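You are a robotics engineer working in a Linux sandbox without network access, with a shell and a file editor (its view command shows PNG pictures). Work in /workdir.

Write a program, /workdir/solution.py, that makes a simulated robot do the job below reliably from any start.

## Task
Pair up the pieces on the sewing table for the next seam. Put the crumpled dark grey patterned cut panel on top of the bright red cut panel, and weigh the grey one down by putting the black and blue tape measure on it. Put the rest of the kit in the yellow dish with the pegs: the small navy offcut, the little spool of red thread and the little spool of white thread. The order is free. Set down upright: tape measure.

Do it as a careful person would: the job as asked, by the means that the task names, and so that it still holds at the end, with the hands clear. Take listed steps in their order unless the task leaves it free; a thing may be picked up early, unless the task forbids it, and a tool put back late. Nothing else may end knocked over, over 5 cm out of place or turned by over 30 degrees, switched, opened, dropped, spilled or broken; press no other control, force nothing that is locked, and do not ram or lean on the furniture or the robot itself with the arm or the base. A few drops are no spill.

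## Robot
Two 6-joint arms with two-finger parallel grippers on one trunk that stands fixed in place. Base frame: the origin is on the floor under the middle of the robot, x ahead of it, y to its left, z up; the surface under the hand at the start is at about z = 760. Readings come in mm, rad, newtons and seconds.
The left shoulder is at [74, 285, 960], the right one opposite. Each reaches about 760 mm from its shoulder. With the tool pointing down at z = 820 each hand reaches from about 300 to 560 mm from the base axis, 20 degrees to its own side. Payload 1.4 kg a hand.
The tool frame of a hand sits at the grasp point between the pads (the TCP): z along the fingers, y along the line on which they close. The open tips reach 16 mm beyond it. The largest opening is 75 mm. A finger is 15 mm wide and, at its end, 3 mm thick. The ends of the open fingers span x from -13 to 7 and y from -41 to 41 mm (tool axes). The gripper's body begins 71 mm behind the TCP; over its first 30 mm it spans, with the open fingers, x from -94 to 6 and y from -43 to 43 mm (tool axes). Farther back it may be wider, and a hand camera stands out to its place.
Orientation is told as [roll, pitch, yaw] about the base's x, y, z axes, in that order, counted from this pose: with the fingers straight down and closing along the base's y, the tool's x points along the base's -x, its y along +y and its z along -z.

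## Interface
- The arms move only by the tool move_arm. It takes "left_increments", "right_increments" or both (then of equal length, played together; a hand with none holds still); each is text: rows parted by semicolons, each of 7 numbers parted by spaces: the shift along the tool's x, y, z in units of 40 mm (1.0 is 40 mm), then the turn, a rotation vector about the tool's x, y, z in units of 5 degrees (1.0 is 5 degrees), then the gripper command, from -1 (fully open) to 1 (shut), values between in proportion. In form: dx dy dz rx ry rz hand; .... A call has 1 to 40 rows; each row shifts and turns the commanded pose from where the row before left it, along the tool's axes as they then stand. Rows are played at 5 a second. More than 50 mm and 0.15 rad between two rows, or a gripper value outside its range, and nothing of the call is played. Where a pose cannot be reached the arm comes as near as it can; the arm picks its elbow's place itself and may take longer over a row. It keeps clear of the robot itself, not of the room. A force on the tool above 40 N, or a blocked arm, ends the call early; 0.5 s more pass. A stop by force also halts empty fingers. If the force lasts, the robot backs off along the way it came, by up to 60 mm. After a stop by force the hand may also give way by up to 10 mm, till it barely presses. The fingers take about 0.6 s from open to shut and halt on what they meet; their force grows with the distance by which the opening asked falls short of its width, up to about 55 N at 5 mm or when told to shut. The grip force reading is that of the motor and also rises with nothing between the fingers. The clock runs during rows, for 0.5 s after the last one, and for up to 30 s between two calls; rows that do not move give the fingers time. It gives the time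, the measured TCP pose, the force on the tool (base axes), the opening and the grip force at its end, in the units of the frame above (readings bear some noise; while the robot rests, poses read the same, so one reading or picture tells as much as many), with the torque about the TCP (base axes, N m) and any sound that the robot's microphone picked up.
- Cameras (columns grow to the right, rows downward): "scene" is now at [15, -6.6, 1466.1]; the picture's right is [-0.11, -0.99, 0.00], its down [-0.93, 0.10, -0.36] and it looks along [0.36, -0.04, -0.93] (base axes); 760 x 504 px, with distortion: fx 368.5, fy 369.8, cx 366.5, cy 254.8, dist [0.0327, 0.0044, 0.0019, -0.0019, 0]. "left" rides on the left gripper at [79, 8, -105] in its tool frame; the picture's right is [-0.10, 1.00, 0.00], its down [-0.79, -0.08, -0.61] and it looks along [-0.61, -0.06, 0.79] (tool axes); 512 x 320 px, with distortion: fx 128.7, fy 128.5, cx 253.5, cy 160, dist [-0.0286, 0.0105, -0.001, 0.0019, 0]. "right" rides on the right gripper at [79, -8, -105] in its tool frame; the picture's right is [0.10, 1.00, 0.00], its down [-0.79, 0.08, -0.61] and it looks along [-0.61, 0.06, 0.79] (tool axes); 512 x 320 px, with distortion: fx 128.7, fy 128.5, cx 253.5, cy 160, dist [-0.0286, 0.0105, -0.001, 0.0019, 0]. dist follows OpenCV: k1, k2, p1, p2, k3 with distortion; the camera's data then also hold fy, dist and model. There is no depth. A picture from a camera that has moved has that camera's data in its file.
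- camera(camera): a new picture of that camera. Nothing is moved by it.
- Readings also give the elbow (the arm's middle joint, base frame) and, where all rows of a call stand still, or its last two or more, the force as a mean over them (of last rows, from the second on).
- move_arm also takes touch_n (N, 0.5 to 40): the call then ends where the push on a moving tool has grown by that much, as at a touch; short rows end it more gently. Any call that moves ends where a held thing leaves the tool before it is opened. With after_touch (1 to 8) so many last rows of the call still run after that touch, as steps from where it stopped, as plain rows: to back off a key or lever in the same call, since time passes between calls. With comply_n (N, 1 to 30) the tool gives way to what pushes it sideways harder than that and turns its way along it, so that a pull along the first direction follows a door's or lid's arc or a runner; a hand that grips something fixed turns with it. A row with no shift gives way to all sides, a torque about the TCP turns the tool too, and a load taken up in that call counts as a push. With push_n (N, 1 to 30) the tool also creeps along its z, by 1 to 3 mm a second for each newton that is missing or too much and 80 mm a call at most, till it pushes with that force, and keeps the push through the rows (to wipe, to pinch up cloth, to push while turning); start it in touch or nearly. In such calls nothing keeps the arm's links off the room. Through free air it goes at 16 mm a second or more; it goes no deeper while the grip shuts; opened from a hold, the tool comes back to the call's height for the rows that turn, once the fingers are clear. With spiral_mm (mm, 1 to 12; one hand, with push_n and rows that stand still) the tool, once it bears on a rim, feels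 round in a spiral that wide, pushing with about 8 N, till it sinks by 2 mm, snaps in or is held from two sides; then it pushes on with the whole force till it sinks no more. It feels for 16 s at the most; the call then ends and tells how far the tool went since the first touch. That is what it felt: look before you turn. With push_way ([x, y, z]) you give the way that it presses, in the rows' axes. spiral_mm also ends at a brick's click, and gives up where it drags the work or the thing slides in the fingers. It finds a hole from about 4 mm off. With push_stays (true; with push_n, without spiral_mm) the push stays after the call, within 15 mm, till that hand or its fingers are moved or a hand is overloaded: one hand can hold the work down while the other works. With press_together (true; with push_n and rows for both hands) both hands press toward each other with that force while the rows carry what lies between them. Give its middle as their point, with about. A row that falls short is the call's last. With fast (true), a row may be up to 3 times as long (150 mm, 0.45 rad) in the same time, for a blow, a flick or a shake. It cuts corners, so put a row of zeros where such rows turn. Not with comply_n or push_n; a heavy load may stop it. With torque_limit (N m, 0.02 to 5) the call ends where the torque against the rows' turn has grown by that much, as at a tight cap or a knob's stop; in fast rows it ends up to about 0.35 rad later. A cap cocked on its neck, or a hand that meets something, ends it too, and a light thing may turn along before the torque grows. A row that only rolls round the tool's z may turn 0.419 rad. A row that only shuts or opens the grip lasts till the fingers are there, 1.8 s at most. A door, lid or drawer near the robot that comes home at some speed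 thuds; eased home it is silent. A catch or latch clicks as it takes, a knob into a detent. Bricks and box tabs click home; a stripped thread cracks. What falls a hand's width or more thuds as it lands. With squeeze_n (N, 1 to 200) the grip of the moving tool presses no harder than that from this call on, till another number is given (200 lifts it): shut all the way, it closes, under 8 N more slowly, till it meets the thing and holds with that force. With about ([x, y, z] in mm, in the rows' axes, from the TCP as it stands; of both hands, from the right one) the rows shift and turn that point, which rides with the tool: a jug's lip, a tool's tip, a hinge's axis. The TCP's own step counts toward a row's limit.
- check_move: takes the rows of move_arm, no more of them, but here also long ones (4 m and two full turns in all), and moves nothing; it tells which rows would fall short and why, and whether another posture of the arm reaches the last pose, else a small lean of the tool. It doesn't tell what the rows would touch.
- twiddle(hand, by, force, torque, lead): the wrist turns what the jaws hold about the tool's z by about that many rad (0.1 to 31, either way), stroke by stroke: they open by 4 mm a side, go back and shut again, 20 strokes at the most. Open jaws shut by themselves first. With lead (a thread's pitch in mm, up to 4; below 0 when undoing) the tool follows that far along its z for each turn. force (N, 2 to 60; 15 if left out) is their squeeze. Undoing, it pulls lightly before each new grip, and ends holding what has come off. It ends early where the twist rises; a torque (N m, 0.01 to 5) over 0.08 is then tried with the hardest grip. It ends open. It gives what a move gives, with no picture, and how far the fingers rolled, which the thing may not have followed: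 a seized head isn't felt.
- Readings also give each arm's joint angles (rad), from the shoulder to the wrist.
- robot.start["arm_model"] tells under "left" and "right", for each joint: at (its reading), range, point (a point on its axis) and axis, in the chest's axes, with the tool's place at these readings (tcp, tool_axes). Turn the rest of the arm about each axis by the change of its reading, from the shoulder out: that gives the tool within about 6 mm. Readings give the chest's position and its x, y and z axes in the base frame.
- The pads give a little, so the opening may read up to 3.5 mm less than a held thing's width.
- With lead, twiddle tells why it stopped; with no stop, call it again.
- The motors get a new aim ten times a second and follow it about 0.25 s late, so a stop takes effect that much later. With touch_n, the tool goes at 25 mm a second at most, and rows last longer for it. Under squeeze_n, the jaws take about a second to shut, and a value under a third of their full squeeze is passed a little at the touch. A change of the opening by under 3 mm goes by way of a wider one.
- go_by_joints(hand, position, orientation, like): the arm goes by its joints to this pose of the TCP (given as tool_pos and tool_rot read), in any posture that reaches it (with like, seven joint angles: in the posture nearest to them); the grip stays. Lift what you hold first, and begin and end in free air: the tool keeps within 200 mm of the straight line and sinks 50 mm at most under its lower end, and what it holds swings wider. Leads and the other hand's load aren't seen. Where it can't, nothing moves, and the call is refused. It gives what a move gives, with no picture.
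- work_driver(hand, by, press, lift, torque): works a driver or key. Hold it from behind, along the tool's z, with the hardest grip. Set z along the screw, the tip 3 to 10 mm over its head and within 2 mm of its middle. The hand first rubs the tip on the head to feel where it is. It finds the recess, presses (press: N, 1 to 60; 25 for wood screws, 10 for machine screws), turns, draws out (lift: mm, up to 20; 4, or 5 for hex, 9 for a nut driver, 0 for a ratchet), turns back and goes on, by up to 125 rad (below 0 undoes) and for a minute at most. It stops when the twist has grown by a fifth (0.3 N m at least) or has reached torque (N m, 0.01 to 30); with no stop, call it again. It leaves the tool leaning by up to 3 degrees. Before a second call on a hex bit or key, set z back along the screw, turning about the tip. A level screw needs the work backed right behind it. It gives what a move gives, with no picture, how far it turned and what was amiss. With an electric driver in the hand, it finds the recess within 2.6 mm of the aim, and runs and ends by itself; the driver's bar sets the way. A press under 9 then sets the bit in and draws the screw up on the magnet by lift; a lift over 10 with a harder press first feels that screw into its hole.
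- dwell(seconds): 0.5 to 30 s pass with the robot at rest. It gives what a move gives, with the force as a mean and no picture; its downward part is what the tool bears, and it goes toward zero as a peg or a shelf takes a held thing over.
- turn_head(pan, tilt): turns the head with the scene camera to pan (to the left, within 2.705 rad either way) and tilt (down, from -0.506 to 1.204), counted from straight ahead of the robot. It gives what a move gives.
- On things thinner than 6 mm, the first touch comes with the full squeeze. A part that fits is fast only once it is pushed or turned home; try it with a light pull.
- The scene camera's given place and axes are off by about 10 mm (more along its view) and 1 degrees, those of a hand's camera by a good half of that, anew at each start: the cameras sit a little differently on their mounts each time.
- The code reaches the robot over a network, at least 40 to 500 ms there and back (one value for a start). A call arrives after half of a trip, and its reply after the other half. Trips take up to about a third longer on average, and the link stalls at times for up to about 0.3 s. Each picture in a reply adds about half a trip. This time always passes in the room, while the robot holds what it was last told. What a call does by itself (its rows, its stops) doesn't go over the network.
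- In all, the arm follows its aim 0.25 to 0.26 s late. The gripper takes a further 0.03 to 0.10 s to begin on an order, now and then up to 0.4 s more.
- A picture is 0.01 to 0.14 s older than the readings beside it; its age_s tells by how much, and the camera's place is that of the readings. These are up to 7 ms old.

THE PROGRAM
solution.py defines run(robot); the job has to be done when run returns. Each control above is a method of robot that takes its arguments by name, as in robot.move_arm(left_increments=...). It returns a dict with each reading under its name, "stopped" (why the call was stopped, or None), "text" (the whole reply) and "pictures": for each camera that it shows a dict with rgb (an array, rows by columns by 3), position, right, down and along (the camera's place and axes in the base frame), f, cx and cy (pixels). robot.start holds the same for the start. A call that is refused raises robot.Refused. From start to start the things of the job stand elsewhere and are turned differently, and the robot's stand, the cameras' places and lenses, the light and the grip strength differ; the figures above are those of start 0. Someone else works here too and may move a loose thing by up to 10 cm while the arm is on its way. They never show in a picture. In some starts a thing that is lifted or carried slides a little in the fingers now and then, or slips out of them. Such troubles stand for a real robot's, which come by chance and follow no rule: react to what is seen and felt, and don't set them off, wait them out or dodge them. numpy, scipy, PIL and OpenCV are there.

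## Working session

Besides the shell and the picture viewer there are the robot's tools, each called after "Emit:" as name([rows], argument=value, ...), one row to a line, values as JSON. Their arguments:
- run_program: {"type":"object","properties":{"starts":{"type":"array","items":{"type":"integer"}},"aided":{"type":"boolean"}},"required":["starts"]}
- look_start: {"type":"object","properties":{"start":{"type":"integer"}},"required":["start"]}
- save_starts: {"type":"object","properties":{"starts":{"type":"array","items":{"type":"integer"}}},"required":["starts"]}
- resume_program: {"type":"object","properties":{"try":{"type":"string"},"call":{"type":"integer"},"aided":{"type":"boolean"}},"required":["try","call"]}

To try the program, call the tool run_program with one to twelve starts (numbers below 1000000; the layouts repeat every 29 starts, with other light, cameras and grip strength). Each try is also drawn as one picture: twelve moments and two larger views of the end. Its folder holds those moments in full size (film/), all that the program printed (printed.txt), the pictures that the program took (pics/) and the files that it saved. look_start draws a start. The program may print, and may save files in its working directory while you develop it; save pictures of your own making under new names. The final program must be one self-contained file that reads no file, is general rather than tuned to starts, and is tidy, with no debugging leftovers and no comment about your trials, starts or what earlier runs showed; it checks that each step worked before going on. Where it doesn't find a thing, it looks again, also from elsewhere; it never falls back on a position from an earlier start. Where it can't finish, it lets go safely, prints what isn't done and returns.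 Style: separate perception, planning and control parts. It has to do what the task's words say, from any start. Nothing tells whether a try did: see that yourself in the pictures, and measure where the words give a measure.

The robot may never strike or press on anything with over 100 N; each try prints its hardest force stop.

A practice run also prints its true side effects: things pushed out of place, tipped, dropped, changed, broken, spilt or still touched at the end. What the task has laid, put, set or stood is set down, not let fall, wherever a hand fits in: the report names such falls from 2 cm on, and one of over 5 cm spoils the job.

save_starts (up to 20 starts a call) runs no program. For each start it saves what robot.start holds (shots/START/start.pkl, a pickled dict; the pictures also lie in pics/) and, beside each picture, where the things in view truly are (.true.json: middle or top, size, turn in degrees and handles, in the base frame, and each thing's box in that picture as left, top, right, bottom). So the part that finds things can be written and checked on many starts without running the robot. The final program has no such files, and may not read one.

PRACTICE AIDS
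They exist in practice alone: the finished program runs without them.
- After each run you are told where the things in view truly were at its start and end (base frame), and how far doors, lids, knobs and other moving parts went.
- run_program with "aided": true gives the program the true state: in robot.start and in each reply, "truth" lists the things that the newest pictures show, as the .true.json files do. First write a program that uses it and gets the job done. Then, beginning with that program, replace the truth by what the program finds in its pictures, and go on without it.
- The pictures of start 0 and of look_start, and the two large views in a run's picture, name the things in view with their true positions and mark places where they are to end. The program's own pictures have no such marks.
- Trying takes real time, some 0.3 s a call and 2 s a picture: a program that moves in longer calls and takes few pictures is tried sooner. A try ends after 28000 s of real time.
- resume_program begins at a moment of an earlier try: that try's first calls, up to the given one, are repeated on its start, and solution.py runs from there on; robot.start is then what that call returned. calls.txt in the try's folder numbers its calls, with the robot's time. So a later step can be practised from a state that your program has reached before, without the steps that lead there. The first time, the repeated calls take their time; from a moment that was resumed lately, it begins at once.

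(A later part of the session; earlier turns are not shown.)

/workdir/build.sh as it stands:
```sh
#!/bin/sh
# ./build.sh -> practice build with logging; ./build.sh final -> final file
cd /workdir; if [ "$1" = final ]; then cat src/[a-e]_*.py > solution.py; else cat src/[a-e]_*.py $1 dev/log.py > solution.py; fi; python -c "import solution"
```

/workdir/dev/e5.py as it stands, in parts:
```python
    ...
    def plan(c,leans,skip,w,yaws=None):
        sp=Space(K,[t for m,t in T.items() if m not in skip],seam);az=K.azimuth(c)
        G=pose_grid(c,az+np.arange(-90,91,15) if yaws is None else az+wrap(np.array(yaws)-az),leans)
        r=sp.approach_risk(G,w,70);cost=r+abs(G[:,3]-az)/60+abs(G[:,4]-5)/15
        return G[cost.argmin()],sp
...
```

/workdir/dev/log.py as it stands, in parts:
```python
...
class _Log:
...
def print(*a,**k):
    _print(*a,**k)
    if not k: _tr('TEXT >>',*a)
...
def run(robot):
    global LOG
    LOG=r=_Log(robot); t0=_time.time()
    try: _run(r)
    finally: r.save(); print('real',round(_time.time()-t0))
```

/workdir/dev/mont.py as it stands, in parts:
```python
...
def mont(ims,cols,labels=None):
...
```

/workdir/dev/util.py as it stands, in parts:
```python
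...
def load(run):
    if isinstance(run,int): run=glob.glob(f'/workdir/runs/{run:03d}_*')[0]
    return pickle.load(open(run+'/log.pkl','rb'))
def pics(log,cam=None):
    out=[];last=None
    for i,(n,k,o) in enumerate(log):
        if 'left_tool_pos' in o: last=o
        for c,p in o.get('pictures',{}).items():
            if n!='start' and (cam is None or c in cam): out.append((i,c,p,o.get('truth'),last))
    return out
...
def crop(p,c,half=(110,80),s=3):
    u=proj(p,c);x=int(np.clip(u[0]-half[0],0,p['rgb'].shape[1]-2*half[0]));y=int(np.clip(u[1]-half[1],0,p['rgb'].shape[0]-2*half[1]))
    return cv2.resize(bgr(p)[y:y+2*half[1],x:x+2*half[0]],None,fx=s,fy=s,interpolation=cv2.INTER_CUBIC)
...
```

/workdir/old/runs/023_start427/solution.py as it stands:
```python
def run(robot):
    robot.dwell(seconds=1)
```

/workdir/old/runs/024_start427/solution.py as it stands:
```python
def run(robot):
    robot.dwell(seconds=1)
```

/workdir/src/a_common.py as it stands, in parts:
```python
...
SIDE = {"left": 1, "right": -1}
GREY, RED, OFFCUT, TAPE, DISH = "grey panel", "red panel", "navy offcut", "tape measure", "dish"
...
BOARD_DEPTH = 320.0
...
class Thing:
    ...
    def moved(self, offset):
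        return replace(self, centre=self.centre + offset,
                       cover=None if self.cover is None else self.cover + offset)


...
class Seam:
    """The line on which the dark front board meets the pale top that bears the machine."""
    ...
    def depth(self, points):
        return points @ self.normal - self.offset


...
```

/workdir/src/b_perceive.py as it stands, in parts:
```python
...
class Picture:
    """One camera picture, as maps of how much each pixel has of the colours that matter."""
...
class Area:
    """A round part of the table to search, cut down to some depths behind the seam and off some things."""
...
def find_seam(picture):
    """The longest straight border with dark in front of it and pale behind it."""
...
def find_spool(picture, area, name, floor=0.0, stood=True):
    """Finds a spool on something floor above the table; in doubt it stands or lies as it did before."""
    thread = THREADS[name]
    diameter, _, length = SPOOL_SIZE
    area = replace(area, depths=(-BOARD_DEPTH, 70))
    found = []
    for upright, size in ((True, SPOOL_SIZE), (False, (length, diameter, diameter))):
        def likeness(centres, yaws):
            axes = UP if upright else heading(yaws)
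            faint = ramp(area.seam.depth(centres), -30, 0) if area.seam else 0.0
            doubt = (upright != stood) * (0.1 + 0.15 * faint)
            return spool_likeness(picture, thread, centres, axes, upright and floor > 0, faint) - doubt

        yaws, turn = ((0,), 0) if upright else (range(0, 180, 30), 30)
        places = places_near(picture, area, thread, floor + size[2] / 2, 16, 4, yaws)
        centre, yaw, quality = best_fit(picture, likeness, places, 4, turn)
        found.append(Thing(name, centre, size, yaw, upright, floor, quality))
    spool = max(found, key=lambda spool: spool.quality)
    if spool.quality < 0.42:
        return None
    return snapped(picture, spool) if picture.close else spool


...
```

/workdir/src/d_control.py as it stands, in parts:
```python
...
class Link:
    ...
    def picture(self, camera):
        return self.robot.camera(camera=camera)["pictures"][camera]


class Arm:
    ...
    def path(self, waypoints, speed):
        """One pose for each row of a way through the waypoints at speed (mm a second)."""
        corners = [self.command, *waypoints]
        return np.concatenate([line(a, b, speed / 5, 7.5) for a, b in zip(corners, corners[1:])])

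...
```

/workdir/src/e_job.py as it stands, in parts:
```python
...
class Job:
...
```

Emit:
resume_program(try="026_start479", call=118, aided=true)

```text
start 479: the program crashed; ended at 211 s after 0 calls; force stops 0; side effects: none; picture: runs/032_start479/film.png
truly, at the start (base frame, mm): grey cut panel middle [532.0, 231.0, 769.0], its own corners [[455.0, 282.0, 760.0], [450.0, 180.0, 760.0], [603.0, 184.0, 760.0], [615.0, 265.0, 761.0]], 59% lying open; red cut panel middle [282.0, 130.0, 770.0], its own corners [[197.0, 183.0, 760.0], [213.0, 7.0, 760.0], [373.0, 79.0, 761.0], [366.0, 212.0, 760.0]], 55% lying open; tape measure middle [419.0, -131.0, 793.0], turned -105.0 degrees; navy offcut middle [240.0, -93.0, 762.0], its own corners [[202.0, -64.0, 760.0], [208.0, -123.0, 762.0], [277.0, -123.0, 760.0], [271.0, -65.0, 767.0]], 100% lying open; peg dish middle [285.0, -331.0, 772.0], turned -90.0 degrees; thread spool middle [317.0, -195.0, 781.0], turned -66.0 degrees; thread spool middle [425.0, -417.0, 781.0], turned -132.0 degrees; clothes peg middle [311.0, -331.0, 769.0], turned -90.0 degrees; clothes peg middle [285.0, -331.0, 769.0], turned -90.0 degrees; clothes peg middle [259.0, -331.0, 769.0], turned -90.0 degrees; left needle tension knob middle [558.0, -353.0, 1031.0], turned to 90.0 degrees (shut 0.0, open 180.0); middle needle tension knob middle [558.0, -375.0, 979.0], turned to 90.0 degrees (shut 0.0, open 180.0); phone middle [555.0, -174.0, 818.0], turned 90.0 degrees; right needle tension knob middle [564.0, -395.0, 936.0], turned to 90.0 degrees (shut 0.0, open 180.0); spreader tension knob middle [563.0, -408.0, 889.0], turned to 90.0 degrees (shut 0.0, open 180.0); looper cover door middle [576.0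, -296.0, 812.0], turned to -0.0 degrees (shut 0.0, open 80.0)
truly, at the end (base frame, mm): grey cut panel middle [292.0, 138.0, 769.0], its own corners [[298.0, 218.0, 774.0], [224.0, 173.0, 791.0], [275.0, 71.0, 798.0], [356.0, 89.0, 773.0]], 44% lying open; red cut panel middle [282.0, 137.0, 767.0], its own corners [[197.0, 180.0, 760.0], [216.0, 23.0, 760.0], [376.0, 88.0, 761.0], [366.0, 208.0, 760.0]], 53% lying open; tape measure middle [290.0, 143.0, 797.0], turned -104.0 degrees; navy offcut middle [279.0, -340.0, 778.0], its own corners [[312.0, -312.0, 774.0], [253.0, -311.0, 774.0], [245.0, -366.0, 774.0], [304.0, -370.0, 774.0]], 88% lying open; peg dish middle [285.0, -331.0, 772.0], turned -90.0 degrees; thread spool middle [272.0, -310.0, 796.0], turned -31.0 degrees; thread spool middle [506.0, -444.0, 781.0], turned -135.0 degrees; clothes peg middle [259.0, -331.0, 769.0], turned -90.0 degrees; motor switch middle [155.0, -632.0, 670.0], turned to -0.0 degrees (shut 0.0, open 44.0); clothes peg middle [285.0, -331.0, 769.0], turned -90.0 degrees; lamp switch middle [155.0, -688.0, 680.0], turned to 44.0 degrees (shut 0.0, open 44.0); clothes peg middle [311.0, -331.0, 769.0], turned -90.0 degrees
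truly, parts that move: left needle tension knob turns from 0 (shut) to 180 (open) degrees: 90 at the start, 90 to 90 on the way, 90 at the end; middle needle tension knob turns from 0 (shut) to 180 (open) degrees: 90 at the start, 90 to 90 on the way, 90 at the end; right needle tension knob turns from 0 (shut) to 180 (open) degrees: 90 at the start, 90 to 90 on the way, 90 at the end; spreader tension knob turns from 0 (shut) to 180 (open) degrees: 90 at the start, 90 to 90 on the way, 90 at the end; looper cover door turns from 0 (shut) to 80 (open) degrees: -0 at the start, -0 to -0 on the way, -0 at the end; lamp switch turns from 0 (shut) to 44 (open) degrees: 44 at the start, 44 to 44 on the way, 44 at the end; needle bar slides from 0 (shut) to 18 (open) mm: 0 at the start, 0 to 0 on the way, 0 at the end; presser foot slides from 0 (shut) to 8 (open) mm: -0 at the start, -0 to -0 on the way, -0 at the end
real 0
Traceback (most recent call last):
  File "solution.py", line 1849, in run
    try: _run(r)
         ~~~~^^^
  File "solution.py", line 1811, in run
    Job(robot).carry_out()
    ~~~^^^^^^^
  File "solution.py", line 1768, in __init__
    self.scout = Scout(link, self.arms)
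                 ~~~~~^^^^^^^^^^^^^^^^^
  File "solution.py", line 1460, in __init__
    self.first_views = {hand: (Picture(link.readings["pictures"][hand]), arm.pose)
                                       ~~~~~~~~~~~~~~~~~~~~~~~~~^^^^^^
KeyError: 'left'
```

```bash
cd /workdir && python - <<'E'
import sys;sys.path.insert(0,'/workdir')
from dev.ed import *
sub('dev/log.py',"    LOG=r=_Log(robot)","    for h in SIDE:\n        if h not in robot.start['pictures']: robot.start['pictures'][h]=robot.camera(camera=h)['pictures'][h]\n    LOG=r=_Log(robot)")
E
cat > dev/e_white.py <<'E'
# practice only: just the white spool, first believed 70 mm nearer
_ji=Job.__init__
def _ji2(s,r):
    _ji(s,r)
    for n in (OFFCUT,GREY,TAPE,'red spool'): s.tries[n]=9
Job.__init__=_ji2
_nt=Job.next_transfer
def _nt2(s,T):
    n='white spool'
    if not s.tries[n] and n in T.things: T.things[n]=T.things[n].moved(-70*T.seam.normal)
    return _nt(s,T)
Job.next_transfer=_nt2
E
./build.sh dev/e_white.py
```

```text
(no output)
```

Emit:
resume_program(try="026_start479", call=118, aided=true)

```text
start 479: the program ran to its end; ended at 272 s after 34 calls; force stops 0; side effects: none; picture: runs/033_start479/film.png
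truly, at the start (base frame, mm): grey cut panel middle [532.0, 231.0, 769.0], its own corners [[455.0, 282.0, 760.0], [450.0, 180.0, 760.0], [603.0, 184.0, 760.0], [615.0, 265.0, 761.0]], 59% lying open; red cut panel middle [282.0, 130.0, 770.0], its own corners [[197.0, 183.0, 760.0], [213.0, 7.0, 760.0], [373.0, 79.0, 761.0], [366.0, 212.0, 760.0]], 55% lying open; tape measure middle [419.0, -131.0, 793.0], turned -105.0 degrees; navy offcut middle [240.0, -93.0, 762.0], its own corners [[202.0, -64.0, 760.0], [208.0, -123.0, 762.0], [277.0, -123.0, 760.0], [271.0, -65.0, 767.0]], 100% lying open; peg dish middle [285.0, -331.0, 772.0], turned -90.0 degrees; thread spool middle [317.0, -195.0, 781.0], turned -66.0 degrees; thread spool middle [425.0, -417.0, 781.0], turned -132.0 degrees; clothes peg middle [311.0, -331.0, 769.0], turned -90.0 degrees; clothes peg middle [285.0, -331.0, 769.0], turned -90.0 degrees; clothes peg middle [259.0, -331.0, 769.0], turned -90.0 degrees; left needle tension knob middle [558.0, -353.0, 1031.0], turned to 90.0 degrees (shut 0.0, open 180.0); middle needle tension knob middle [558.0, -375.0, 979.0], turned to 90.0 degrees (shut 0.0, open 180.0); phone middle [555.0, -174.0, 818.0], turned 90.0 degrees; right needle tension knob middle [564.0, -395.0, 936.0], turned to 90.0 degrees (shut 0.0, open 180.0); spreader tension knob middle [563.0, -408.0, 889.0], turned to 90.0 degrees (shut 0.0, open 180.0); looper cover door middle [576.0, -296.0, 812.0], turned to -0.0 degrees (shut 0.0, open 80.0)
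truly, at the end (base frame, mm): grey cut panel middle [292.0, 138.0, 769.0], its own corners [[298.0, 218.0, 774.0], [224.0, 173.0, 791.0], [275.0, 71.0, 798.0], [356.0, 89.0, 773.0]], 44% lying open; red cut panel middle [282.0, 137.0, 767.0], its own corners [[197.0, 180.0, 760.0], [216.0, 23.0, 760.0], [376.0, 88.0, 761.0], [366.0, 208.0, 760.0]], 53% lying open; tape measure middle [290.0, 143.0, 797.0], turned -104.0 degrees; navy offcut middle [279.0, -345.0, 775.0], its own corners [[312.0, -312.0, 775.0], [253.0, -310.0, 776.0], [246.0, -379.0, 773.0], [306.0, -380.0, 774.0]], 100% lying open; peg dish middle [285.0, -331.0, 772.0], turned -90.0 degrees; thread spool middle [275.0, -302.0, 796.0], turned -29.0 degrees; thread spool middle [303.0, -353.0, 796.0], turned 167.0 degrees; motor switch middle [155.0, -632.0, 670.0], turned to -0.0 degrees (shut 0.0, open 44.0); clothes peg middle [259.0, -331.0, 769.0], turned -90.0 degrees; lamp switch middle [155.0, -688.0, 680.0], turned to 44.0 degrees (shut 0.0, open 44.0); clothes peg middle [311.0, -331.0, 769.0], turned -89.0 degrees
truly, parts that move: left needle tension knob turns from 0 (shut) to 180 (open) degrees: 90 at the start, 90 to 90 on the way, 90 at the end; middle needle tension knob turns from 0 (shut) to 180 (open) degrees: 90 at the start, 90 to 90 on the way, 90 at the end; right needle tension knob turns from 0 (shut) to 180 (open) degrees: 90 at the start, 90 to 90 on the way, 90 at the end; spreader tension knob turns from 0 (shut) to 180 (open) degrees: 90 at the start, 90 to 90 on the way, 90 at the end; looper cover door turns from 0 (shut) to 80 (open) degrees: -0 at the start, -0 to -0 on the way, -0 at the end; motor switch turns from 0 (shut) to 44 (open) degrees: -0 at the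 start, -0 to -0 on the way, -0 at the end; lamp switch turns from 0 (shut) to 44 (open) degrees: 44 at the start, 44 to 44 on the way, 44 at the end; looper tension knob turns from 0 (shut) to 180 (open) degrees: 90 at the start, 90 to 90 on the way, 90 at the end
real 85
```

Emit:
resume_program(try="030_start616", call=85, aided=true)

```text
start 616: the program ran to its end; ended at 314 s after 56 calls; force stops 0; side effects: none; picture: runs/034_start616/film.png
truly, at the start (base frame, mm): grey cut panel middle [582.0, 181.0, 769.0], its own corners [[505.0, 232.0, 760.0], [500.0, 130.0, 760.0], [653.0, 134.0, 760.0], [665.0, 215.0, 761.0]], 59% lying open; red cut panel middle [332.0, 80.0, 770.0], its own corners [[247.0, 133.0, 760.0], [263.0, -43.0, 760.0], [423.0, 29.0, 761.0], [416.0, 162.0, 760.0]], 55% lying open; tape measure middle [452.0, -235.0, 793.0], turned -116.0 degrees; navy offcut middle [290.0, -143.0, 762.0], its own corners [[252.0, -114.0, 760.0], [258.0, -173.0, 762.0], [327.0, -173.0, 760.0], [321.0, -115.0, 767.0]], 100% lying open; peg dish middle [335.0, -444.0, 772.0], turned -90.0 degrees; thread spool middle [471.0, -376.0, 781.0], turned 74.0 degrees; thread spool middle [407.0, -636.0, 781.0], turned 147.0 degrees; clothes peg middle [309.0, -444.0, 769.0], turned -90.0 degrees; clothes peg middle [335.0, -444.0, 769.0], turned -90.0 degrees; clothes peg middle [361.0, -444.0, 769.0], turned -90.0 degrees; left needle tension knob middle [608.0, -403.0, 1031.0], turned to 90.0 degrees (shut 0.0, open 180.0); middle needle tension knob middle [608.0, -425.0, 979.0], turned to 90.0 degrees (shut 0.0, open 180.0); right needle tension knob middle [614.0, -445.0, 936.0], turned to 90.0 degrees (shut 0.0, open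 180.0); spreader tension knob middle [613.0, -458.0, 889.0], turned to 90.0 degrees (shut 0.0, open 180.0); looper tension knob middle [604.0, -465.0, 851.0], turned to 90.0 degrees (shut 0.0, open 180.0); phone middle [605.0, -224.0, 818.0], turned 90.0 degrees
truly, at the end (base frame, mm): grey cut panel middle [582.0, 181.0, 769.0], its own corners [[505.0, 232.0, 760.0], [500.0, 130.0, 760.0], [653.0, 134.0, 760.0], [665.0, 215.0, 761.0]], 59% lying open; red cut panel middle [332.0, 80.0, 770.0], its own corners [[247.0, 133.0, 760.0], [263.0, -43.0, 760.0], [423.0, 29.0, 761.0], [416.0, 162.0, 760.0]], 55% lying open; tape measure middle [452.0, -235.0, 793.0], turned -116.0 degrees; navy offcut middle [290.0, -143.0, 762.0], its own corners [[252.0, -114.0, 760.0], [258.0, -173.0, 762.0], [327.0, -173.0, 760.0], [321.0, -115.0, 767.0]], 100% lying open; peg dish middle [335.0, -444.0, 772.0], turned -90.0 degrees; thread spool middle [471.0, -376.0, 781.0], turned 74.0 degrees; thread spool middle [554.0, -660.0, 781.0], turned 139.0 degrees; clothes peg middle [309.0, -444.0, 769.0], turned -90.0 degrees; clothes peg middle [335.0, -444.0, 769.0], turned -90.0 degrees; clothes peg middle [361.0, -444.0, 769.0], turned -90.0 degrees; motor switch middle [205.0, -682.0, 670.0], turned to -0.0 degrees (shut 0.0, open 44.0); lamp switch middle [205.0, -738.0, 680.0], turned to 44.0 degrees (shut 0.0, open 44.0)
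truly, parts that move: left needle tension knob turns from 0 (shut) to 180 (open) degrees: 90 at the start, 90 to 90 on the way, 90 at the end; middle needle tension knob turns from 0 (shut) to 180 (open) degrees: 90 at the start, 90 to 90 on the way, 90 at the end; right needle tension knob turns from 0 (shut) to 180 (open) degrees: 90 at the start, 90 to 90 on the way, 90 at the end; spreader tension knob turns from 0 (shut) to 180 (open) degrees: 90 at the start, 90 to 90 on the way, 90 at the end; looper tension knob turns from 0 (shut) to 180 (open) degrees: 90 at the start, 90 to 90 on the way, 90 at the end; motor switch turns from 0 (shut) to 44 (open) degrees: -0 at the start, -0 to -0 on the way, -0 at the end; lamp switch turns from 0 (shut) to 44 (open) degrees: 44 at the start, 44 to 44 on the way, 44 at the end; handwheel turns from 0 (shut) to 360 (open) degrees: 0 at the start, 0 to 0 on the way, 0 at the end
Looking again: the white spool does not show from the right hand
Looking again: the white spool does not show from the right hand
Looking again: the white spool does not show from the right hand
Looking again: the white spool does not show from the right hand
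Looking again: the white spool does not show from the right hand
Looking again: the white spool does not show from the right hand
Looking again: the white spool does not show from the right hand
Looking again: the white spool does not show from the right hand
Not done: the navy offcut is not in the dish.
Not done: the grey panel is not on the red panel.
Not done: the tape measure is not on the grey panel.
Not done: the red spool is not in the dish.
Not done: the white spool is not in the dish.
real 267
```

```bash
cd /workdir && python -m dev.rep '03[34]_*' 'STEP|TEXT|SIGHT' | cut -c1-200
```

```text
== runs/033_start479
6 STEP white spool Plan r [ 425 -452 788 -12 25 0] [ 286 -355 802 -59 25 0] c3
8 SIGHT white spool [ 521 -442 782] y0 q0.75
10 SIGHT white spool [ 505 -453 782] y0 q0.60
12 SIGHT white spool [ 494 -450 778] y0 q0.65
19 SIGHT dish [ 284 -321 771] y87 q0.61
32 TRUE navy o [279, -345, 775] tilt 0 yaw None; redS [275, -302, 796] tilt 3 yaw -29.0; whiteS [303, -353, 796] tilt 0 yaw 167.0
32 TEXT >> real 85
== runs/034_start616
6 STEP white spool Plan r [ 468 -675 788 -22 25 0] [ 304 -470 802 -60 25 0] c3
8 SIGHT white spool [ 473 -676 781] y0 q0.91
10 TEXT >> Looking again: the white spool does not show from the right hand
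12 STEP white spool Plan r [ 532 -678 788 2 45 0] [ 296 -475 802 0 45 0] c21
14 SIGHT white spool [ 543 -677 781] y0 q0.91
16 TEXT >> Looking again: the white spool does not show from the right hand
18 STEP white spool Plan r [ 531 -678 788 2 45 0] [ 296 -475 802 0 45 0] c21
20 SIGHT white spool [ 543 -677 781] y0 q0.91
22 TEXT >> Looking again: the white spool does not show from the right hand
24 STEP white spool Plan r [ 532 -678 788 2 45 0] [ 296 -475 802 0 45 0] c21
26 SIGHT white spool [ 543 -677 781] y0 q0.91
28 TEXT >> Looking again: the white spool does not show from the right hand
30 STEP white spool Plan r [ 532 -678 788 2 45 0] [ 296 -475 802 0 45 0] c21
32 SIGHT white spool [ 543 -677 781] y0 q0.90
34 TEXT >> Looking again: the white spool does not show from the right hand
36 STEP white spool Plan r [ 532 -678 788 2 45 0] [ 296 -475 802 0 45 0] c21
38 SIGHT white spool [ 543 -677 781] y0 q0.90
40 TEXT >> Looking again: the white spool does not show from the right hand
42 STEP white spool Plan r [ 532 -678 788 2 45 0] [ 296 -475 802 -0 45 0] c21
44 SIGHT white spool [ 543 -677 781] y0 q0.90
46 TEXT >> Looking again: the white spool does not show from the right hand
48 STEP white spool Plan r [ 532 -678 788 2 45 0] [ 296 -475 802 -0 45 0] c21
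50 SIGHT white spool [ 543 -677 781] y0 q0.91
52 TEXT >> Looking again: the white spool does not show from the right hand
54 TEXT >> Not done: the navy offcut is not in the dish.
54 TEXT >> Not done: the grey panel is not on the red panel.
54 TEXT >> Not done: the tape measure is not on the grey panel.
54 TEXT >> Not done: the red spool is not in the dish.
54 TEXT >> Not done: the white spool is not in the dish.
54 TEXT >> real 267
```

```bash
cd /workdir && cat > /tmp/b.py <<'E'
from dev.t2 import *
from dev.S import *
r='034_start616';L=load('runs/'+r);V=pics(L,['scene']);seam=find_seam(Picture(V[0][2]));print(seam);ims=[]
for i,c,p,t,o in pics(L,['right'])[1:3]:
    P=pic(r,c,p,o);x=np.array([554,-660,781.]);f=find_spool(P,Area(x,40,Seam(seam.normal,seam.offset+40)),'white spool');print(i,f and (f.centre,f.quality,seam.depth(f.centre)))
    ims.append(crop(p,x,(110,80),3))
cv2.imwrite('view/a.png',mont(ims,2,[0,1]))
E
OMP_NUM_THREADS=1 python -c "exec(open('/tmp/b.py').read())"
```

```text
Seam(normal=array([ 1., -0., -0.]), offset=np.float64(501.0))
8 None
14 (array([ 575.6, -665.1,  776.7]), np.float64(0.7210391246181568), np.float64(85.00007249132432))
```

View /workdir/view/a.png

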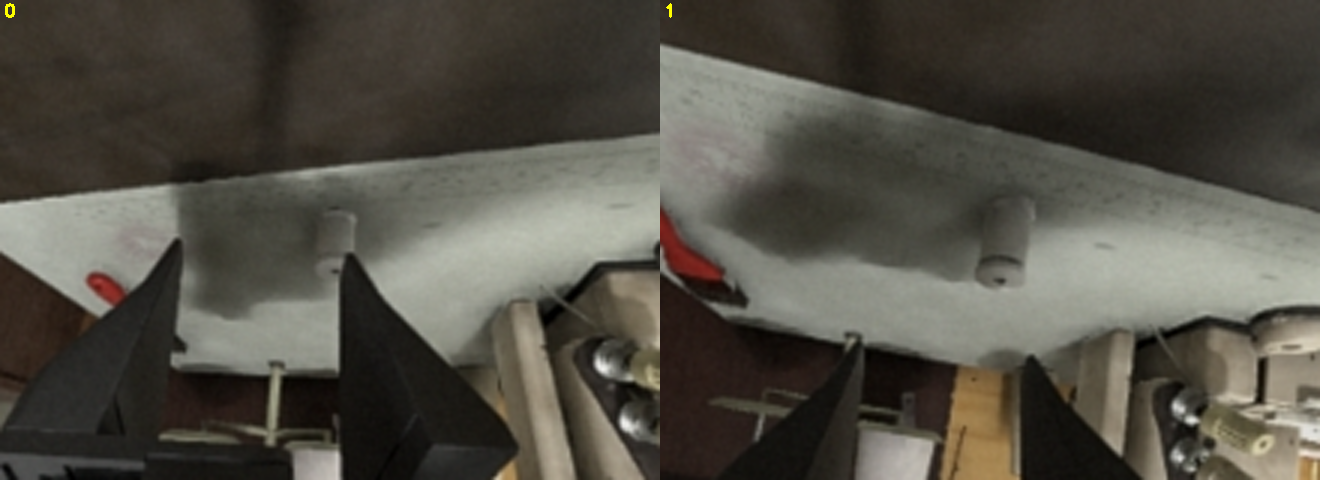

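```bash
cd /workdir && python - <<'E'
import sys;sys.path.insert(0,'/workdir')
from dev.ed import *
sub(B,'depths=(-BOARD_DEPTH, 70))','depths=(-BOARD_DEPTH, 100 if picture.close else 70))')
E
./build.sh dev/e_white.py
```

```text
(no output)
```

Emit:
resume_program(try="030_start616", call=85, aided=true)

```text
start 616: the program ran to its end; ended at 266 s after 51 calls; force stops 0; side effects: none; picture: runs/035_start616/film.png
truly, at the start (base frame, mm): grey cut panel middle [582.0, 181.0, 769.0], its own corners [[505.0, 232.0, 760.0], [500.0, 130.0, 760.0], [653.0, 134.0, 760.0], [665.0, 215.0, 761.0]], 59% lying open; red cut panel middle [332.0, 80.0, 770.0], its own corners [[247.0, 133.0, 760.0], [263.0, -43.0, 760.0], [423.0, 29.0, 761.0], [416.0, 162.0, 760.0]], 55% lying open; tape measure middle [452.0, -235.0, 793.0], turned -116.0 degrees; navy offcut middle [290.0, -143.0, 762.0], its own corners [[252.0, -114.0, 760.0], [258.0, -173.0, 762.0], [327.0, -173.0, 760.0], [321.0, -115.0, 767.0]], 100% lying open; peg dish middle [335.0, -444.0, 772.0], turned -90.0 degrees; thread spool middle [471.0, -376.0, 781.0], turned 74.0 degrees; thread spool middle [407.0, -636.0, 781.0], turned 147.0 degrees; clothes peg middle [309.0, -444.0, 769.0], turned -90.0 degrees; clothes peg middle [335.0, -444.0, 769.0], turned -90.0 degrees; clothes peg middle [361.0, -444.0, 769.0], turned -90.0 degrees; left needle tension knob middle [608.0, -403.0, 1031.0], turned to 90.0 degrees (shut 0.0, open 180.0); middle needle tension knob middle [608.0, -425.0, 979.0], turned to 90.0 degrees (shut 0.0, open 180.0); right needle tension knob middle [614.0, -445.0, 936.0], turned to 90.0 degrees (shut 0.0, open 180.0); spreader tension knob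 middle [613.0, -458.0, 889.0], turned to 90.0 degrees (shut 0.0, open 180.0); looper tension knob middle [604.0, -465.0, 851.0], turned to 90.0 degrees (shut 0.0, open 180.0); phone middle [605.0, -224.0, 818.0], turned 90.0 degrees
truly, at the end (base frame, mm): grey cut panel middle [582.0, 181.0, 769.0], its own corners [[505.0, 232.0, 760.0], [500.0, 130.0, 760.0], [653.0, 134.0, 760.0], [665.0, 215.0, 761.0]], 59% lying open; red cut panel middle [332.0, 80.0, 770.0], its own corners [[247.0, 133.0, 760.0], [263.0, -43.0, 760.0], [423.0, 29.0, 761.0], [416.0, 162.0, 760.0]], 55% lying open; tape measure middle [452.0, -235.0, 793.0], turned -116.0 degrees; navy offcut middle [290.0, -143.0, 762.0], its own corners [[252.0, -114.0, 760.0], [258.0, -173.0, 762.0], [327.0, -173.0, 760.0], [321.0, -115.0, 767.0]], 100% lying open; peg dish middle [335.0, -444.0, 772.0], turned -90.0 degrees; thread spool middle [471.0, -376.0, 781.0], turned 74.0 degrees; thread spool middle [325.0, -469.0, 795.0], turned 139.0 degrees; clothes peg middle [309.0, -444.0, 769.0], turned -90.0 degrees; clothes peg middle [335.0, -444.0, 769.0], turned -90.0 degrees; clothes peg middle [361.0, -444.0, 769.0], turned -90.0 degrees; motor switch middle [205.0, -682.0, 670.0], turned to -0.0 degrees (shut 0.0, open 44.0); lamp switch middle [205.0, -738.0, 680.0], turned to 44.0 degrees (shut 0.0, open 44.0)
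truly, parts that move: left needle tension knob turns from 0 (shut) to 180 (open) degrees: 90 at the start, 90 to 90 on the way, 90 at the end; middle needle tension knob turns from 0 (shut) to 180 (open) degrees: 90 at the start, 90 to 90 on the way, 90 at the end; right needle tension knob turns from 0 (shut) to 180 (open) degrees: 90 at the start, 90 to 90 on the way, 90 at the end; spreader tension knob turns from 0 (shut) to 180 (open) degrees: 90 at the start, 90 to 90 on the way, 90 at the end; looper tension knob turns from 0 (shut) to 180 (open) degrees: 90 at the start, 90 to 90 on the way, 90 at the end; motor switch turns from 0 (shut) to 44 (open) degrees: -0 at the start, -0 to -0 on the way, -0 at the end; lamp switch turns from 0 (shut) to 44 (open) degrees: 44 at the start, 44 to 44 on the way, 44 at the end; handwheel turns from 0 (shut) to 360 (open) degrees: 0 at the start, 0 to 0 on the way, 0 at the end
Looking again: the white spool does not show from the right hand
Looking again: the right arm has no safe way to move the white spool
Looking again: the right arm has no safe way to move the white spool
Not done: the navy offcut is not in the dish.
Not done: the grey panel is not on the red panel.
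Not done: the tape measure is not on the grey panel.
Not done: the red spool is not in the dish.
real 202
```

```bash
cd /workdir && python -m dev.rep '035_*' 'STEP|TEXT|SIGHT' | cut -c1-200
```

```text
== runs/035_start616
6 STEP white spool Plan r [ 468 -674 788 -22 25 0] [ 304 -470 802 -60 25 0] c3
8 SIGHT white spool [ 473 -676 781] y0 q0.91
10 TEXT >> Looking again: the white spool does not show from the right hand
12 STEP white spool Plan r [ 532 -678 788 2 45 0] [ 296 -475 802 0 45 0] c21
14 SIGHT white spool [ 580 -664 775 ] y0 q0.69
16 TEXT >> Looking again: the right arm has no safe way to move the white spool
18 STEP white spool Plan r [ 532 -678 788 2 45 0] [ 296 -475 802 -0 45 0] c21
20 SIGHT white spool [ 579 -664 775] y0 q0.73
22 TEXT >> Looking again: the right arm has no safe way to move the white spool
24 STEP white spool Plan r [ 532 -678 788 2 45 0] [ 296 -475 802 -0 45 0] c21
26 SIGHT white spool [ 575 -665 777] y0 q0.71
28 SIGHT white spool [ 573 -663 777] y0 q0.74
30 SIGHT white spool [ 574 -669 774] y0 q0.73
37 SIGHT dish [ 356 -447 768] y85 q0.63
49 TRUE whiteS [325, -469, 795] tilt 0 yaw 139.0
49 TEXT >> Not done: the navy offcut is not in the dish.
49 TEXT >> Not done: the grey panel is not on the red panel.
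49 TEXT >> Not done: the tape measure is not on the grey panel.
49 TEXT >> Not done: the red spool is not in the dish.
49 TEXT >> real 202
```

```bash
cd /workdir && ./build.sh && cp -r src old/src_036
```

```text
(no output)
```

Emit:
run_program(starts=[2001,2003,2005,2007,2009,2011,2013,2015,2017,2019,2021,2023])

```text
start 2001: the program ran to its end; ended at 209 s after 119 calls; force stops 0; side effects: none; picture: runs/036_start2001/film.png
truly, at the start (base frame, mm): grey cut panel middle [532.0, 231.0, 769.0], its own corners [[455.0, 282.0, 760.0], [450.0, 180.0, 760.0], [603.0, 184.0, 760.0], [615.0, 265.0, 761.0]], 59% lying open; red cut panel middle [282.0, 130.0, 770.0], its own corners [[197.0, 183.0, 760.0], [213.0, 7.0, 760.0], [373.0, 79.0, 761.0], [366.0, 212.0, 760.0]], 55% lying open; tape measure middle [314.0, -238.0, 793.0], turned 39.0 degrees; navy offcut middle [240.0, -93.0, 762.0], its own corners [[202.0, -64.0, 760.0], [208.0, -123.0, 762.0], [277.0, -123.0, 760.0], [271.0, -65.0, 767.0]], 100% lying open; peg dish middle [285.0, -389.0, 772.0], turned -90.0 degrees; thread spool middle [418.0, -219.0, 781.0], turned 118.0 degrees; thread spool middle [370.0, -389.0, 781.0], turned -26.0 degrees; clothes peg middle [285.0, -389.0, 769.0], turned -90.0 degrees; clothes peg middle [311.0, -389.0, 769.0], turned -90.0 degrees; clothes peg middle [259.0, -389.0, 769.0], turned -90.0 degrees; left needle tension knob middle [558.0, -353.0, 1031.0], turned to 90.0 degrees (shut 0.0, open 180.0); middle needle tension knob middle [558.0, -375.0, 979.0], turned to 90.0 degrees (shut 0.0, open 180.0); right needle tension knob middle [564.0, -395.0, 936.0], turned to 90.0 degrees (shut 0.0, open 180.0); spreader tension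 knob middle [563.0, -408.0, 889.0], turned to 90.0 degrees (shut 0.0, open 180.0); phone middle [555.0, -174.0, 818.0], turned 90.0 degrees; looper tension knob middle [554.0, -415.0, 851.0], turned to 90.0 degrees (shut 0.0, open 180.0)
truly, at the end (base frame, mm): grey cut panel middle [273.0, 137.0, 772.0], its own corners [[295.0, 205.0, 775.0], [245.0, 185.0, 774.0], [283.0, 85.0, 784.0], [304.0, 68.0, 761.0]], 38% lying open; red cut panel middle [280.0, 136.0, 767.0], its own corners [[196.0, 180.0, 761.0], [198.0, 28.0, 762.0], [371.0, 73.0, 760.0], [366.0, 211.0, 760.0]], 54% lying open; tape measure middle [261.0, 142.0, 797.0], turned 71.0 degrees; navy offcut middle [275.0, -396.0, 774.0], its own corners [[306.0, -363.0, 774.0], [259.0, -359.0, 777.0], [239.0, -426.0, 777.0], [298.0, -432.0, 772.0]], 98% lying open; peg dish middle [284.0, -389.0, 772.0], turned -90.0 degrees; thread spool middle [262.0, -348.0, 778.0], turned 71.0 degrees; thread spool middle [293.0, -414.0, 796.0], turned -74.0 degrees; clothes peg middle [255.0, -392.0, 769.0], turned -87.0 degrees; clothes peg middle [287.0, -389.0, 769.0], turned -94.0 degrees; motor switch middle [155.0, -632.0, 670.0], turned to -0.0 degrees (shut 0.0, open 44.0); lamp switch middle [155.0, -688.0, 680.0], turned to 44.0 degrees (shut 0.0, open 44.0); clothes peg middle [310.0, -389.0, 769.0], turned -90.0 degrees
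truly, parts that move: left needle tension knob turns from 0 (shut) to 180 (open) degrees: 90 at the start, 90 to 90 on the way, 90 at the end; middle needle tension knob turns from 0 (shut) to 180 (open) degrees: 90 at the start, 90 to 90 on the way, 90 at the end; right needle tension knob turns from 0 (shut) to 180 (open) degrees: 90 at the start, 90 to 90 on the way, 90 at the end; spreader tension knob turns from 0 (shut) to 180 (open) degrees: 90 at the start, 90 to 90 on the way, 90 at the end; looper tension knob turns from 0 (shut) to 180 (open) degrees: 90 at the start, 90 to 90 on the way, 90 at the end; looper cover door turns from 0 (shut) to 80 (open) degrees: -0 at the start, -0 to -0 on the way, -0 at the end; needle bar slides from 0 (shut) to 18 (open) mm: 0 at the start, 0 to 0 on the way, 0 at the end; presser foot slides from 0 (shut) to 8 (open) mm: -0 at the start, -0 to -0 on the way, -0 at the end
real 548

start 2003: the program ran to its end; ended at 245 s after 120 calls; force stops 0; side effects: none; picture: runs/036_start2003/film.png
truly, at the start (base frame, mm): grey cut panel middle [582.0, 181.0, 769.0], its own corners [[505.0, 232.0, 760.0], [500.0, 130.0, 760.0], [653.0, 134.0, 760.0], [665.0, 215.0, 761.0]], 59% lying open; red cut panel middle [332.0, 80.0, 770.0], its own corners [[247.0, 133.0, 760.0], [263.0, -43.0, 760.0], [423.0, 29.0, 761.0], [416.0, 162.0, 760.0]], 55% lying open; tape measure middle [345.0, -215.0, 793.0], turned -93.0 degrees; navy offcut middle [290.0, -143.0, 762.0], its own corners [[252.0, -114.0, 760.0], [258.0, -173.0, 762.0], [327.0, -173.0, 760.0], [321.0, -115.0, 767.0]], 100% lying open; peg dish middle [335.0, -336.0, 772.0], turned -90.0 degrees; thread spool middle [489.0, -206.0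, 781.0], turned 98.0 degrees; thread spool middle [397.0, -495.0, 781.0], turned -179.0 degrees; clothes peg middle [309.0, -336.0, 769.0], turned -90.0 degrees; clothes peg middle [335.0, -336.0, 769.0], turned -90.0 degrees; clothes peg middle [361.0, -336.0, 769.0], turned -90.0 degrees; left needle tension knob middle [608.0, -403.0, 1031.0], turned to 90.0 degrees (shut 0.0, open 180.0); middle needle tension knob middle [608.0, -425.0, 979.0], turned to 90.0 degrees (shut 0.0, open 180.0); right needle tension knob middle [614.0, -445.0, 936.0], turned to 90.0 degrees (shut 0.0, open 180.0); phone middle [605.0, -224.0, 818.0], turned 90.0 degrees; spreader tension knob middle [613.0, -458.0, 889.0], turned to 90.0 degrees (shut 0.0, open 180.0); looper tension knob middle [604.0, -465.0, 851.0], turned to 90.0 degrees (shut 0.0, open 180.0)
truly, at the end (base frame, mm): grey cut panel middle [330.0, 104.0, 775.0], its own corners [[286.0, 175.0, 787.0], [256.0, 72.0, 791.0], [373.0, 36.0, 776.0], [398.0, 108.0, 784.0]], 51% lying open; red cut panel middle [333.0, 88.0, 768.0], its own corners [[249.0, 136.0, 760.0], [277.0, -41.0, 760.0], [427.0, 55.0, 760.0], [419.0, 161.0, 760.0]], 53% lying open; tape measure middle [331.0, 106.0, 797.0], turned -118.0 degrees; navy offcut middle [334.0, -343.0, 775.0], its own corners [[366.0, -308.0, 774.0], [307.0, -309.0, 774.0], [303.0, -378.0, 774.0], [362.0, -377.0, 777.0]], 100% lying open; peg dish middle [335.0, -336.0, 772.0], turned -90.0 degrees; thread spool middle [319.0, -316.0, 796.0], turned 43.0 degrees; thread spool middle [349.0, -357.0, 796.0], turned 164.0 degrees; clothes peg middle [309.0, -336.0, 769.0], turned -90.0 degrees; motor switch middle [205.0, -682.0, 670.0], turned to -0.0 degrees (shut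 0.0, open 44.0); lamp switch middle [205.0, -738.0, 680.0], turned to 44.0 degrees (shut 0.0, open 44.0); clothes peg middle [362.0, -336.0, 769.0], turned -90.0 degrees
truly, parts that move: left needle tension knob turns from 0 (shut) to 180 (open) degrees: 90 at the start, 90 to 90 on the way, 90 at the end; middle needle tension knob turns from 0 (shut) to 180 (open) degrees: 90 at the start, 90 to 90 on the way, 90 at the end; right needle tension knob turns from 0 (shut) to 180 (open) degrees: 90 at the start, 90 to 90 on the way, 90 at the end; spreader tension knob turns from 0 (shut) to 180 (open) degrees: 90 at the start, 90 to 90 on the way, 90 at the end; looper tension knob turns from 0 (shut) to 180 (open) degrees: 90 at the start, 90 to 90 on the way, 90 at the end; motor switch turns from 0 (shut) to 44 (open) degrees: -0 at the start, -0 to -0 on the way, -0 at the end; lamp switch turns from 0 (shut) to 44 (open) degrees: 44 at the start, 44 to 44 on the way, 44 at the end; needle bar slides from 0 (shut) to 18 (open) mm: 0 at the start, 0 to 0 on the way, 0 at the end
real 622

start 2005: the program ran to its end; ended at 237 s after 121 calls; force stops 0; side effects: none; picture: runs/036_start2005/film.png
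truly, at the start (base frame, mm): grey cut panel middle [582.0, 181.0, 769.0], its own corners [[505.0, 232.0, 760.0], [500.0, 130.0, 760.0], [653.0, 134.0, 760.0], [665.0, 215.0, 761.0]], 59% lying open; red cut panel middle [332.0, 80.0, 770.0], its own corners [[247.0, 133.0, 760.0], [263.0, -43.0, 760.0], [423.0, 29.0, 761.0], [416.0, 162.0, 760.0]], 55% lying open; tape measure middle [326.0, -327.0, 793.0], turned -163.0 degrees; navy offcut middle [290.0, -143.0, 762.0], its own corners [[252.0, -114.0, 760.0], [258.0, -173.0, 762.0], [327.0, -173.0, 760.0], [321.0, -115.0, 767.0]], 100% lying open; peg dish middle [335.0, -459.0, 772.0], turned -90.0 degrees; thread spool middle [446.0, -435.0, 781.0], turned 51.0 degrees; thread spool middle [400.0, -563.0, 781.0], turned 18.0 degrees; clothes peg middle [309.0, -459.0, 769.0], turned -90.0 degrees; clothes peg middle [335.0, -459.0, 769.0], turned -90.0 degrees; clothes peg middle [361.0, -459.0, 769.0], turned -90.0 degrees; middle needle tension knob middle [608.0, -425.0, 979.0], turned to 90.0 degrees (shut 0.0, open 180.0); left needle tension knob middle [608.0, -403.0, 1031.0], turned to 90.0 degrees (shut 0.0, open 180.0); right needle tension knob middle [614.0, -445.0, 936.0], turned to 90.0 degrees (shut 0.0, open 180.0); spreader tension knob middle [613.0, -458.0, 889.0], turned to 90.0 degrees (shut 0.0, open 180.0); looper tension knob middle [604.0, -465.0, 851.0], turned to 90.0 degrees (shut 0.0, open 180.0); folded steel cover middle [593.0, -328.0, 764.0], turned -90.0 degrees
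truly, at the end (base frame, mm): grey cut panel middle [328.0, 107.0, 772.0], its own corners [[259.0, 161.0, 786.0], [254.0, 74.0, 776.0], [382.0, 59.0, 792.0], [401.0, 130.0, 778.0]], 47% lying open; red cut panel middle [331.0, 84.0, 766.0], its own corners [[246.0, 120.0, 760.0], [263.0, -43.0, 760.0], [426.0, 26.0, 760.0], [417.0, 162.0, 760.0]], 58% lying open; tape measure middle [326.0, 125.0, 796.0], turned -119.0 degrees; navy offcut middle [332.0, -466.0, 775.0], its own corners [[368.0, -434.0, 774.0], [310.0, -429.0, 776.0], [297.0, -497.0, 774.0], [356.0, -503.0, 775.0]], 100% lying open; peg dish middle [335.0, -459.0, 772.0], turned -90.0 degrees; thread spool middle [322.0, -444.0, 796.0], turned 42.0 degrees; thread spool middle [350.0, -481.0, 796.0], turned 8.0 degrees; clothes peg middle [309.0, -459.0, 769.0], turned -90.0 degrees; clothes peg middle [336.0, -458.0, 769.0], turned -91.0 degrees; clothes peg middle [361.0, -459.0, 769.0], turned -90.0 degrees; motor switch middle [205.0, -682.0, 670.0], turned to -0.0 degrees (shut 0.0, open 44.0); lamp switch middle [205.0, -738.0, 680.0], turned to 44.0 degrees (shut 0.0, open 44.0)
truly, parts that move: middle needle tension knob turns from 0 (shut) to 180 (open) degrees: 90 at the start, 90 to 90 on the way, 90 at the end; left needle tension knob turns from 0 (shut) to 180 (open) degrees: 90 at the start, 90 to 90 on the way, 90 at the end; right needle tension knob turns from 0 (shut) to 180 (open) degrees: 90 at the start, 90 to 90 on the way, 90 at the end; spreader tension knob turns from 0 (shut) to 180 (open) degrees: 90 at the start, 90 to 90 on the way, 90 at the end; looper tension knob turns from 0 (shut) to 180 (open) degrees: 90 at the start, 90 to 90 on the way, 90 at the end;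 motor switch turns from 0 (shut) to 44 (open) degrees: -0 at the start, -0 to -0 on the way, -0 at the end; lamp switch turns from 0 (shut) to 44 (open) degrees: 44 at the start, 44 to 44 on the way, 44 at the end; looper cover door turns from 0 (shut) to 80 (open) degrees: -0 at the start, -0 to -0 on the way, -0 at the end
real 627

start 2007: the program ran to its end; ended at 210 s after 118 calls; force stops 0; side effects: none; picture: runs/036_start2007/film.png
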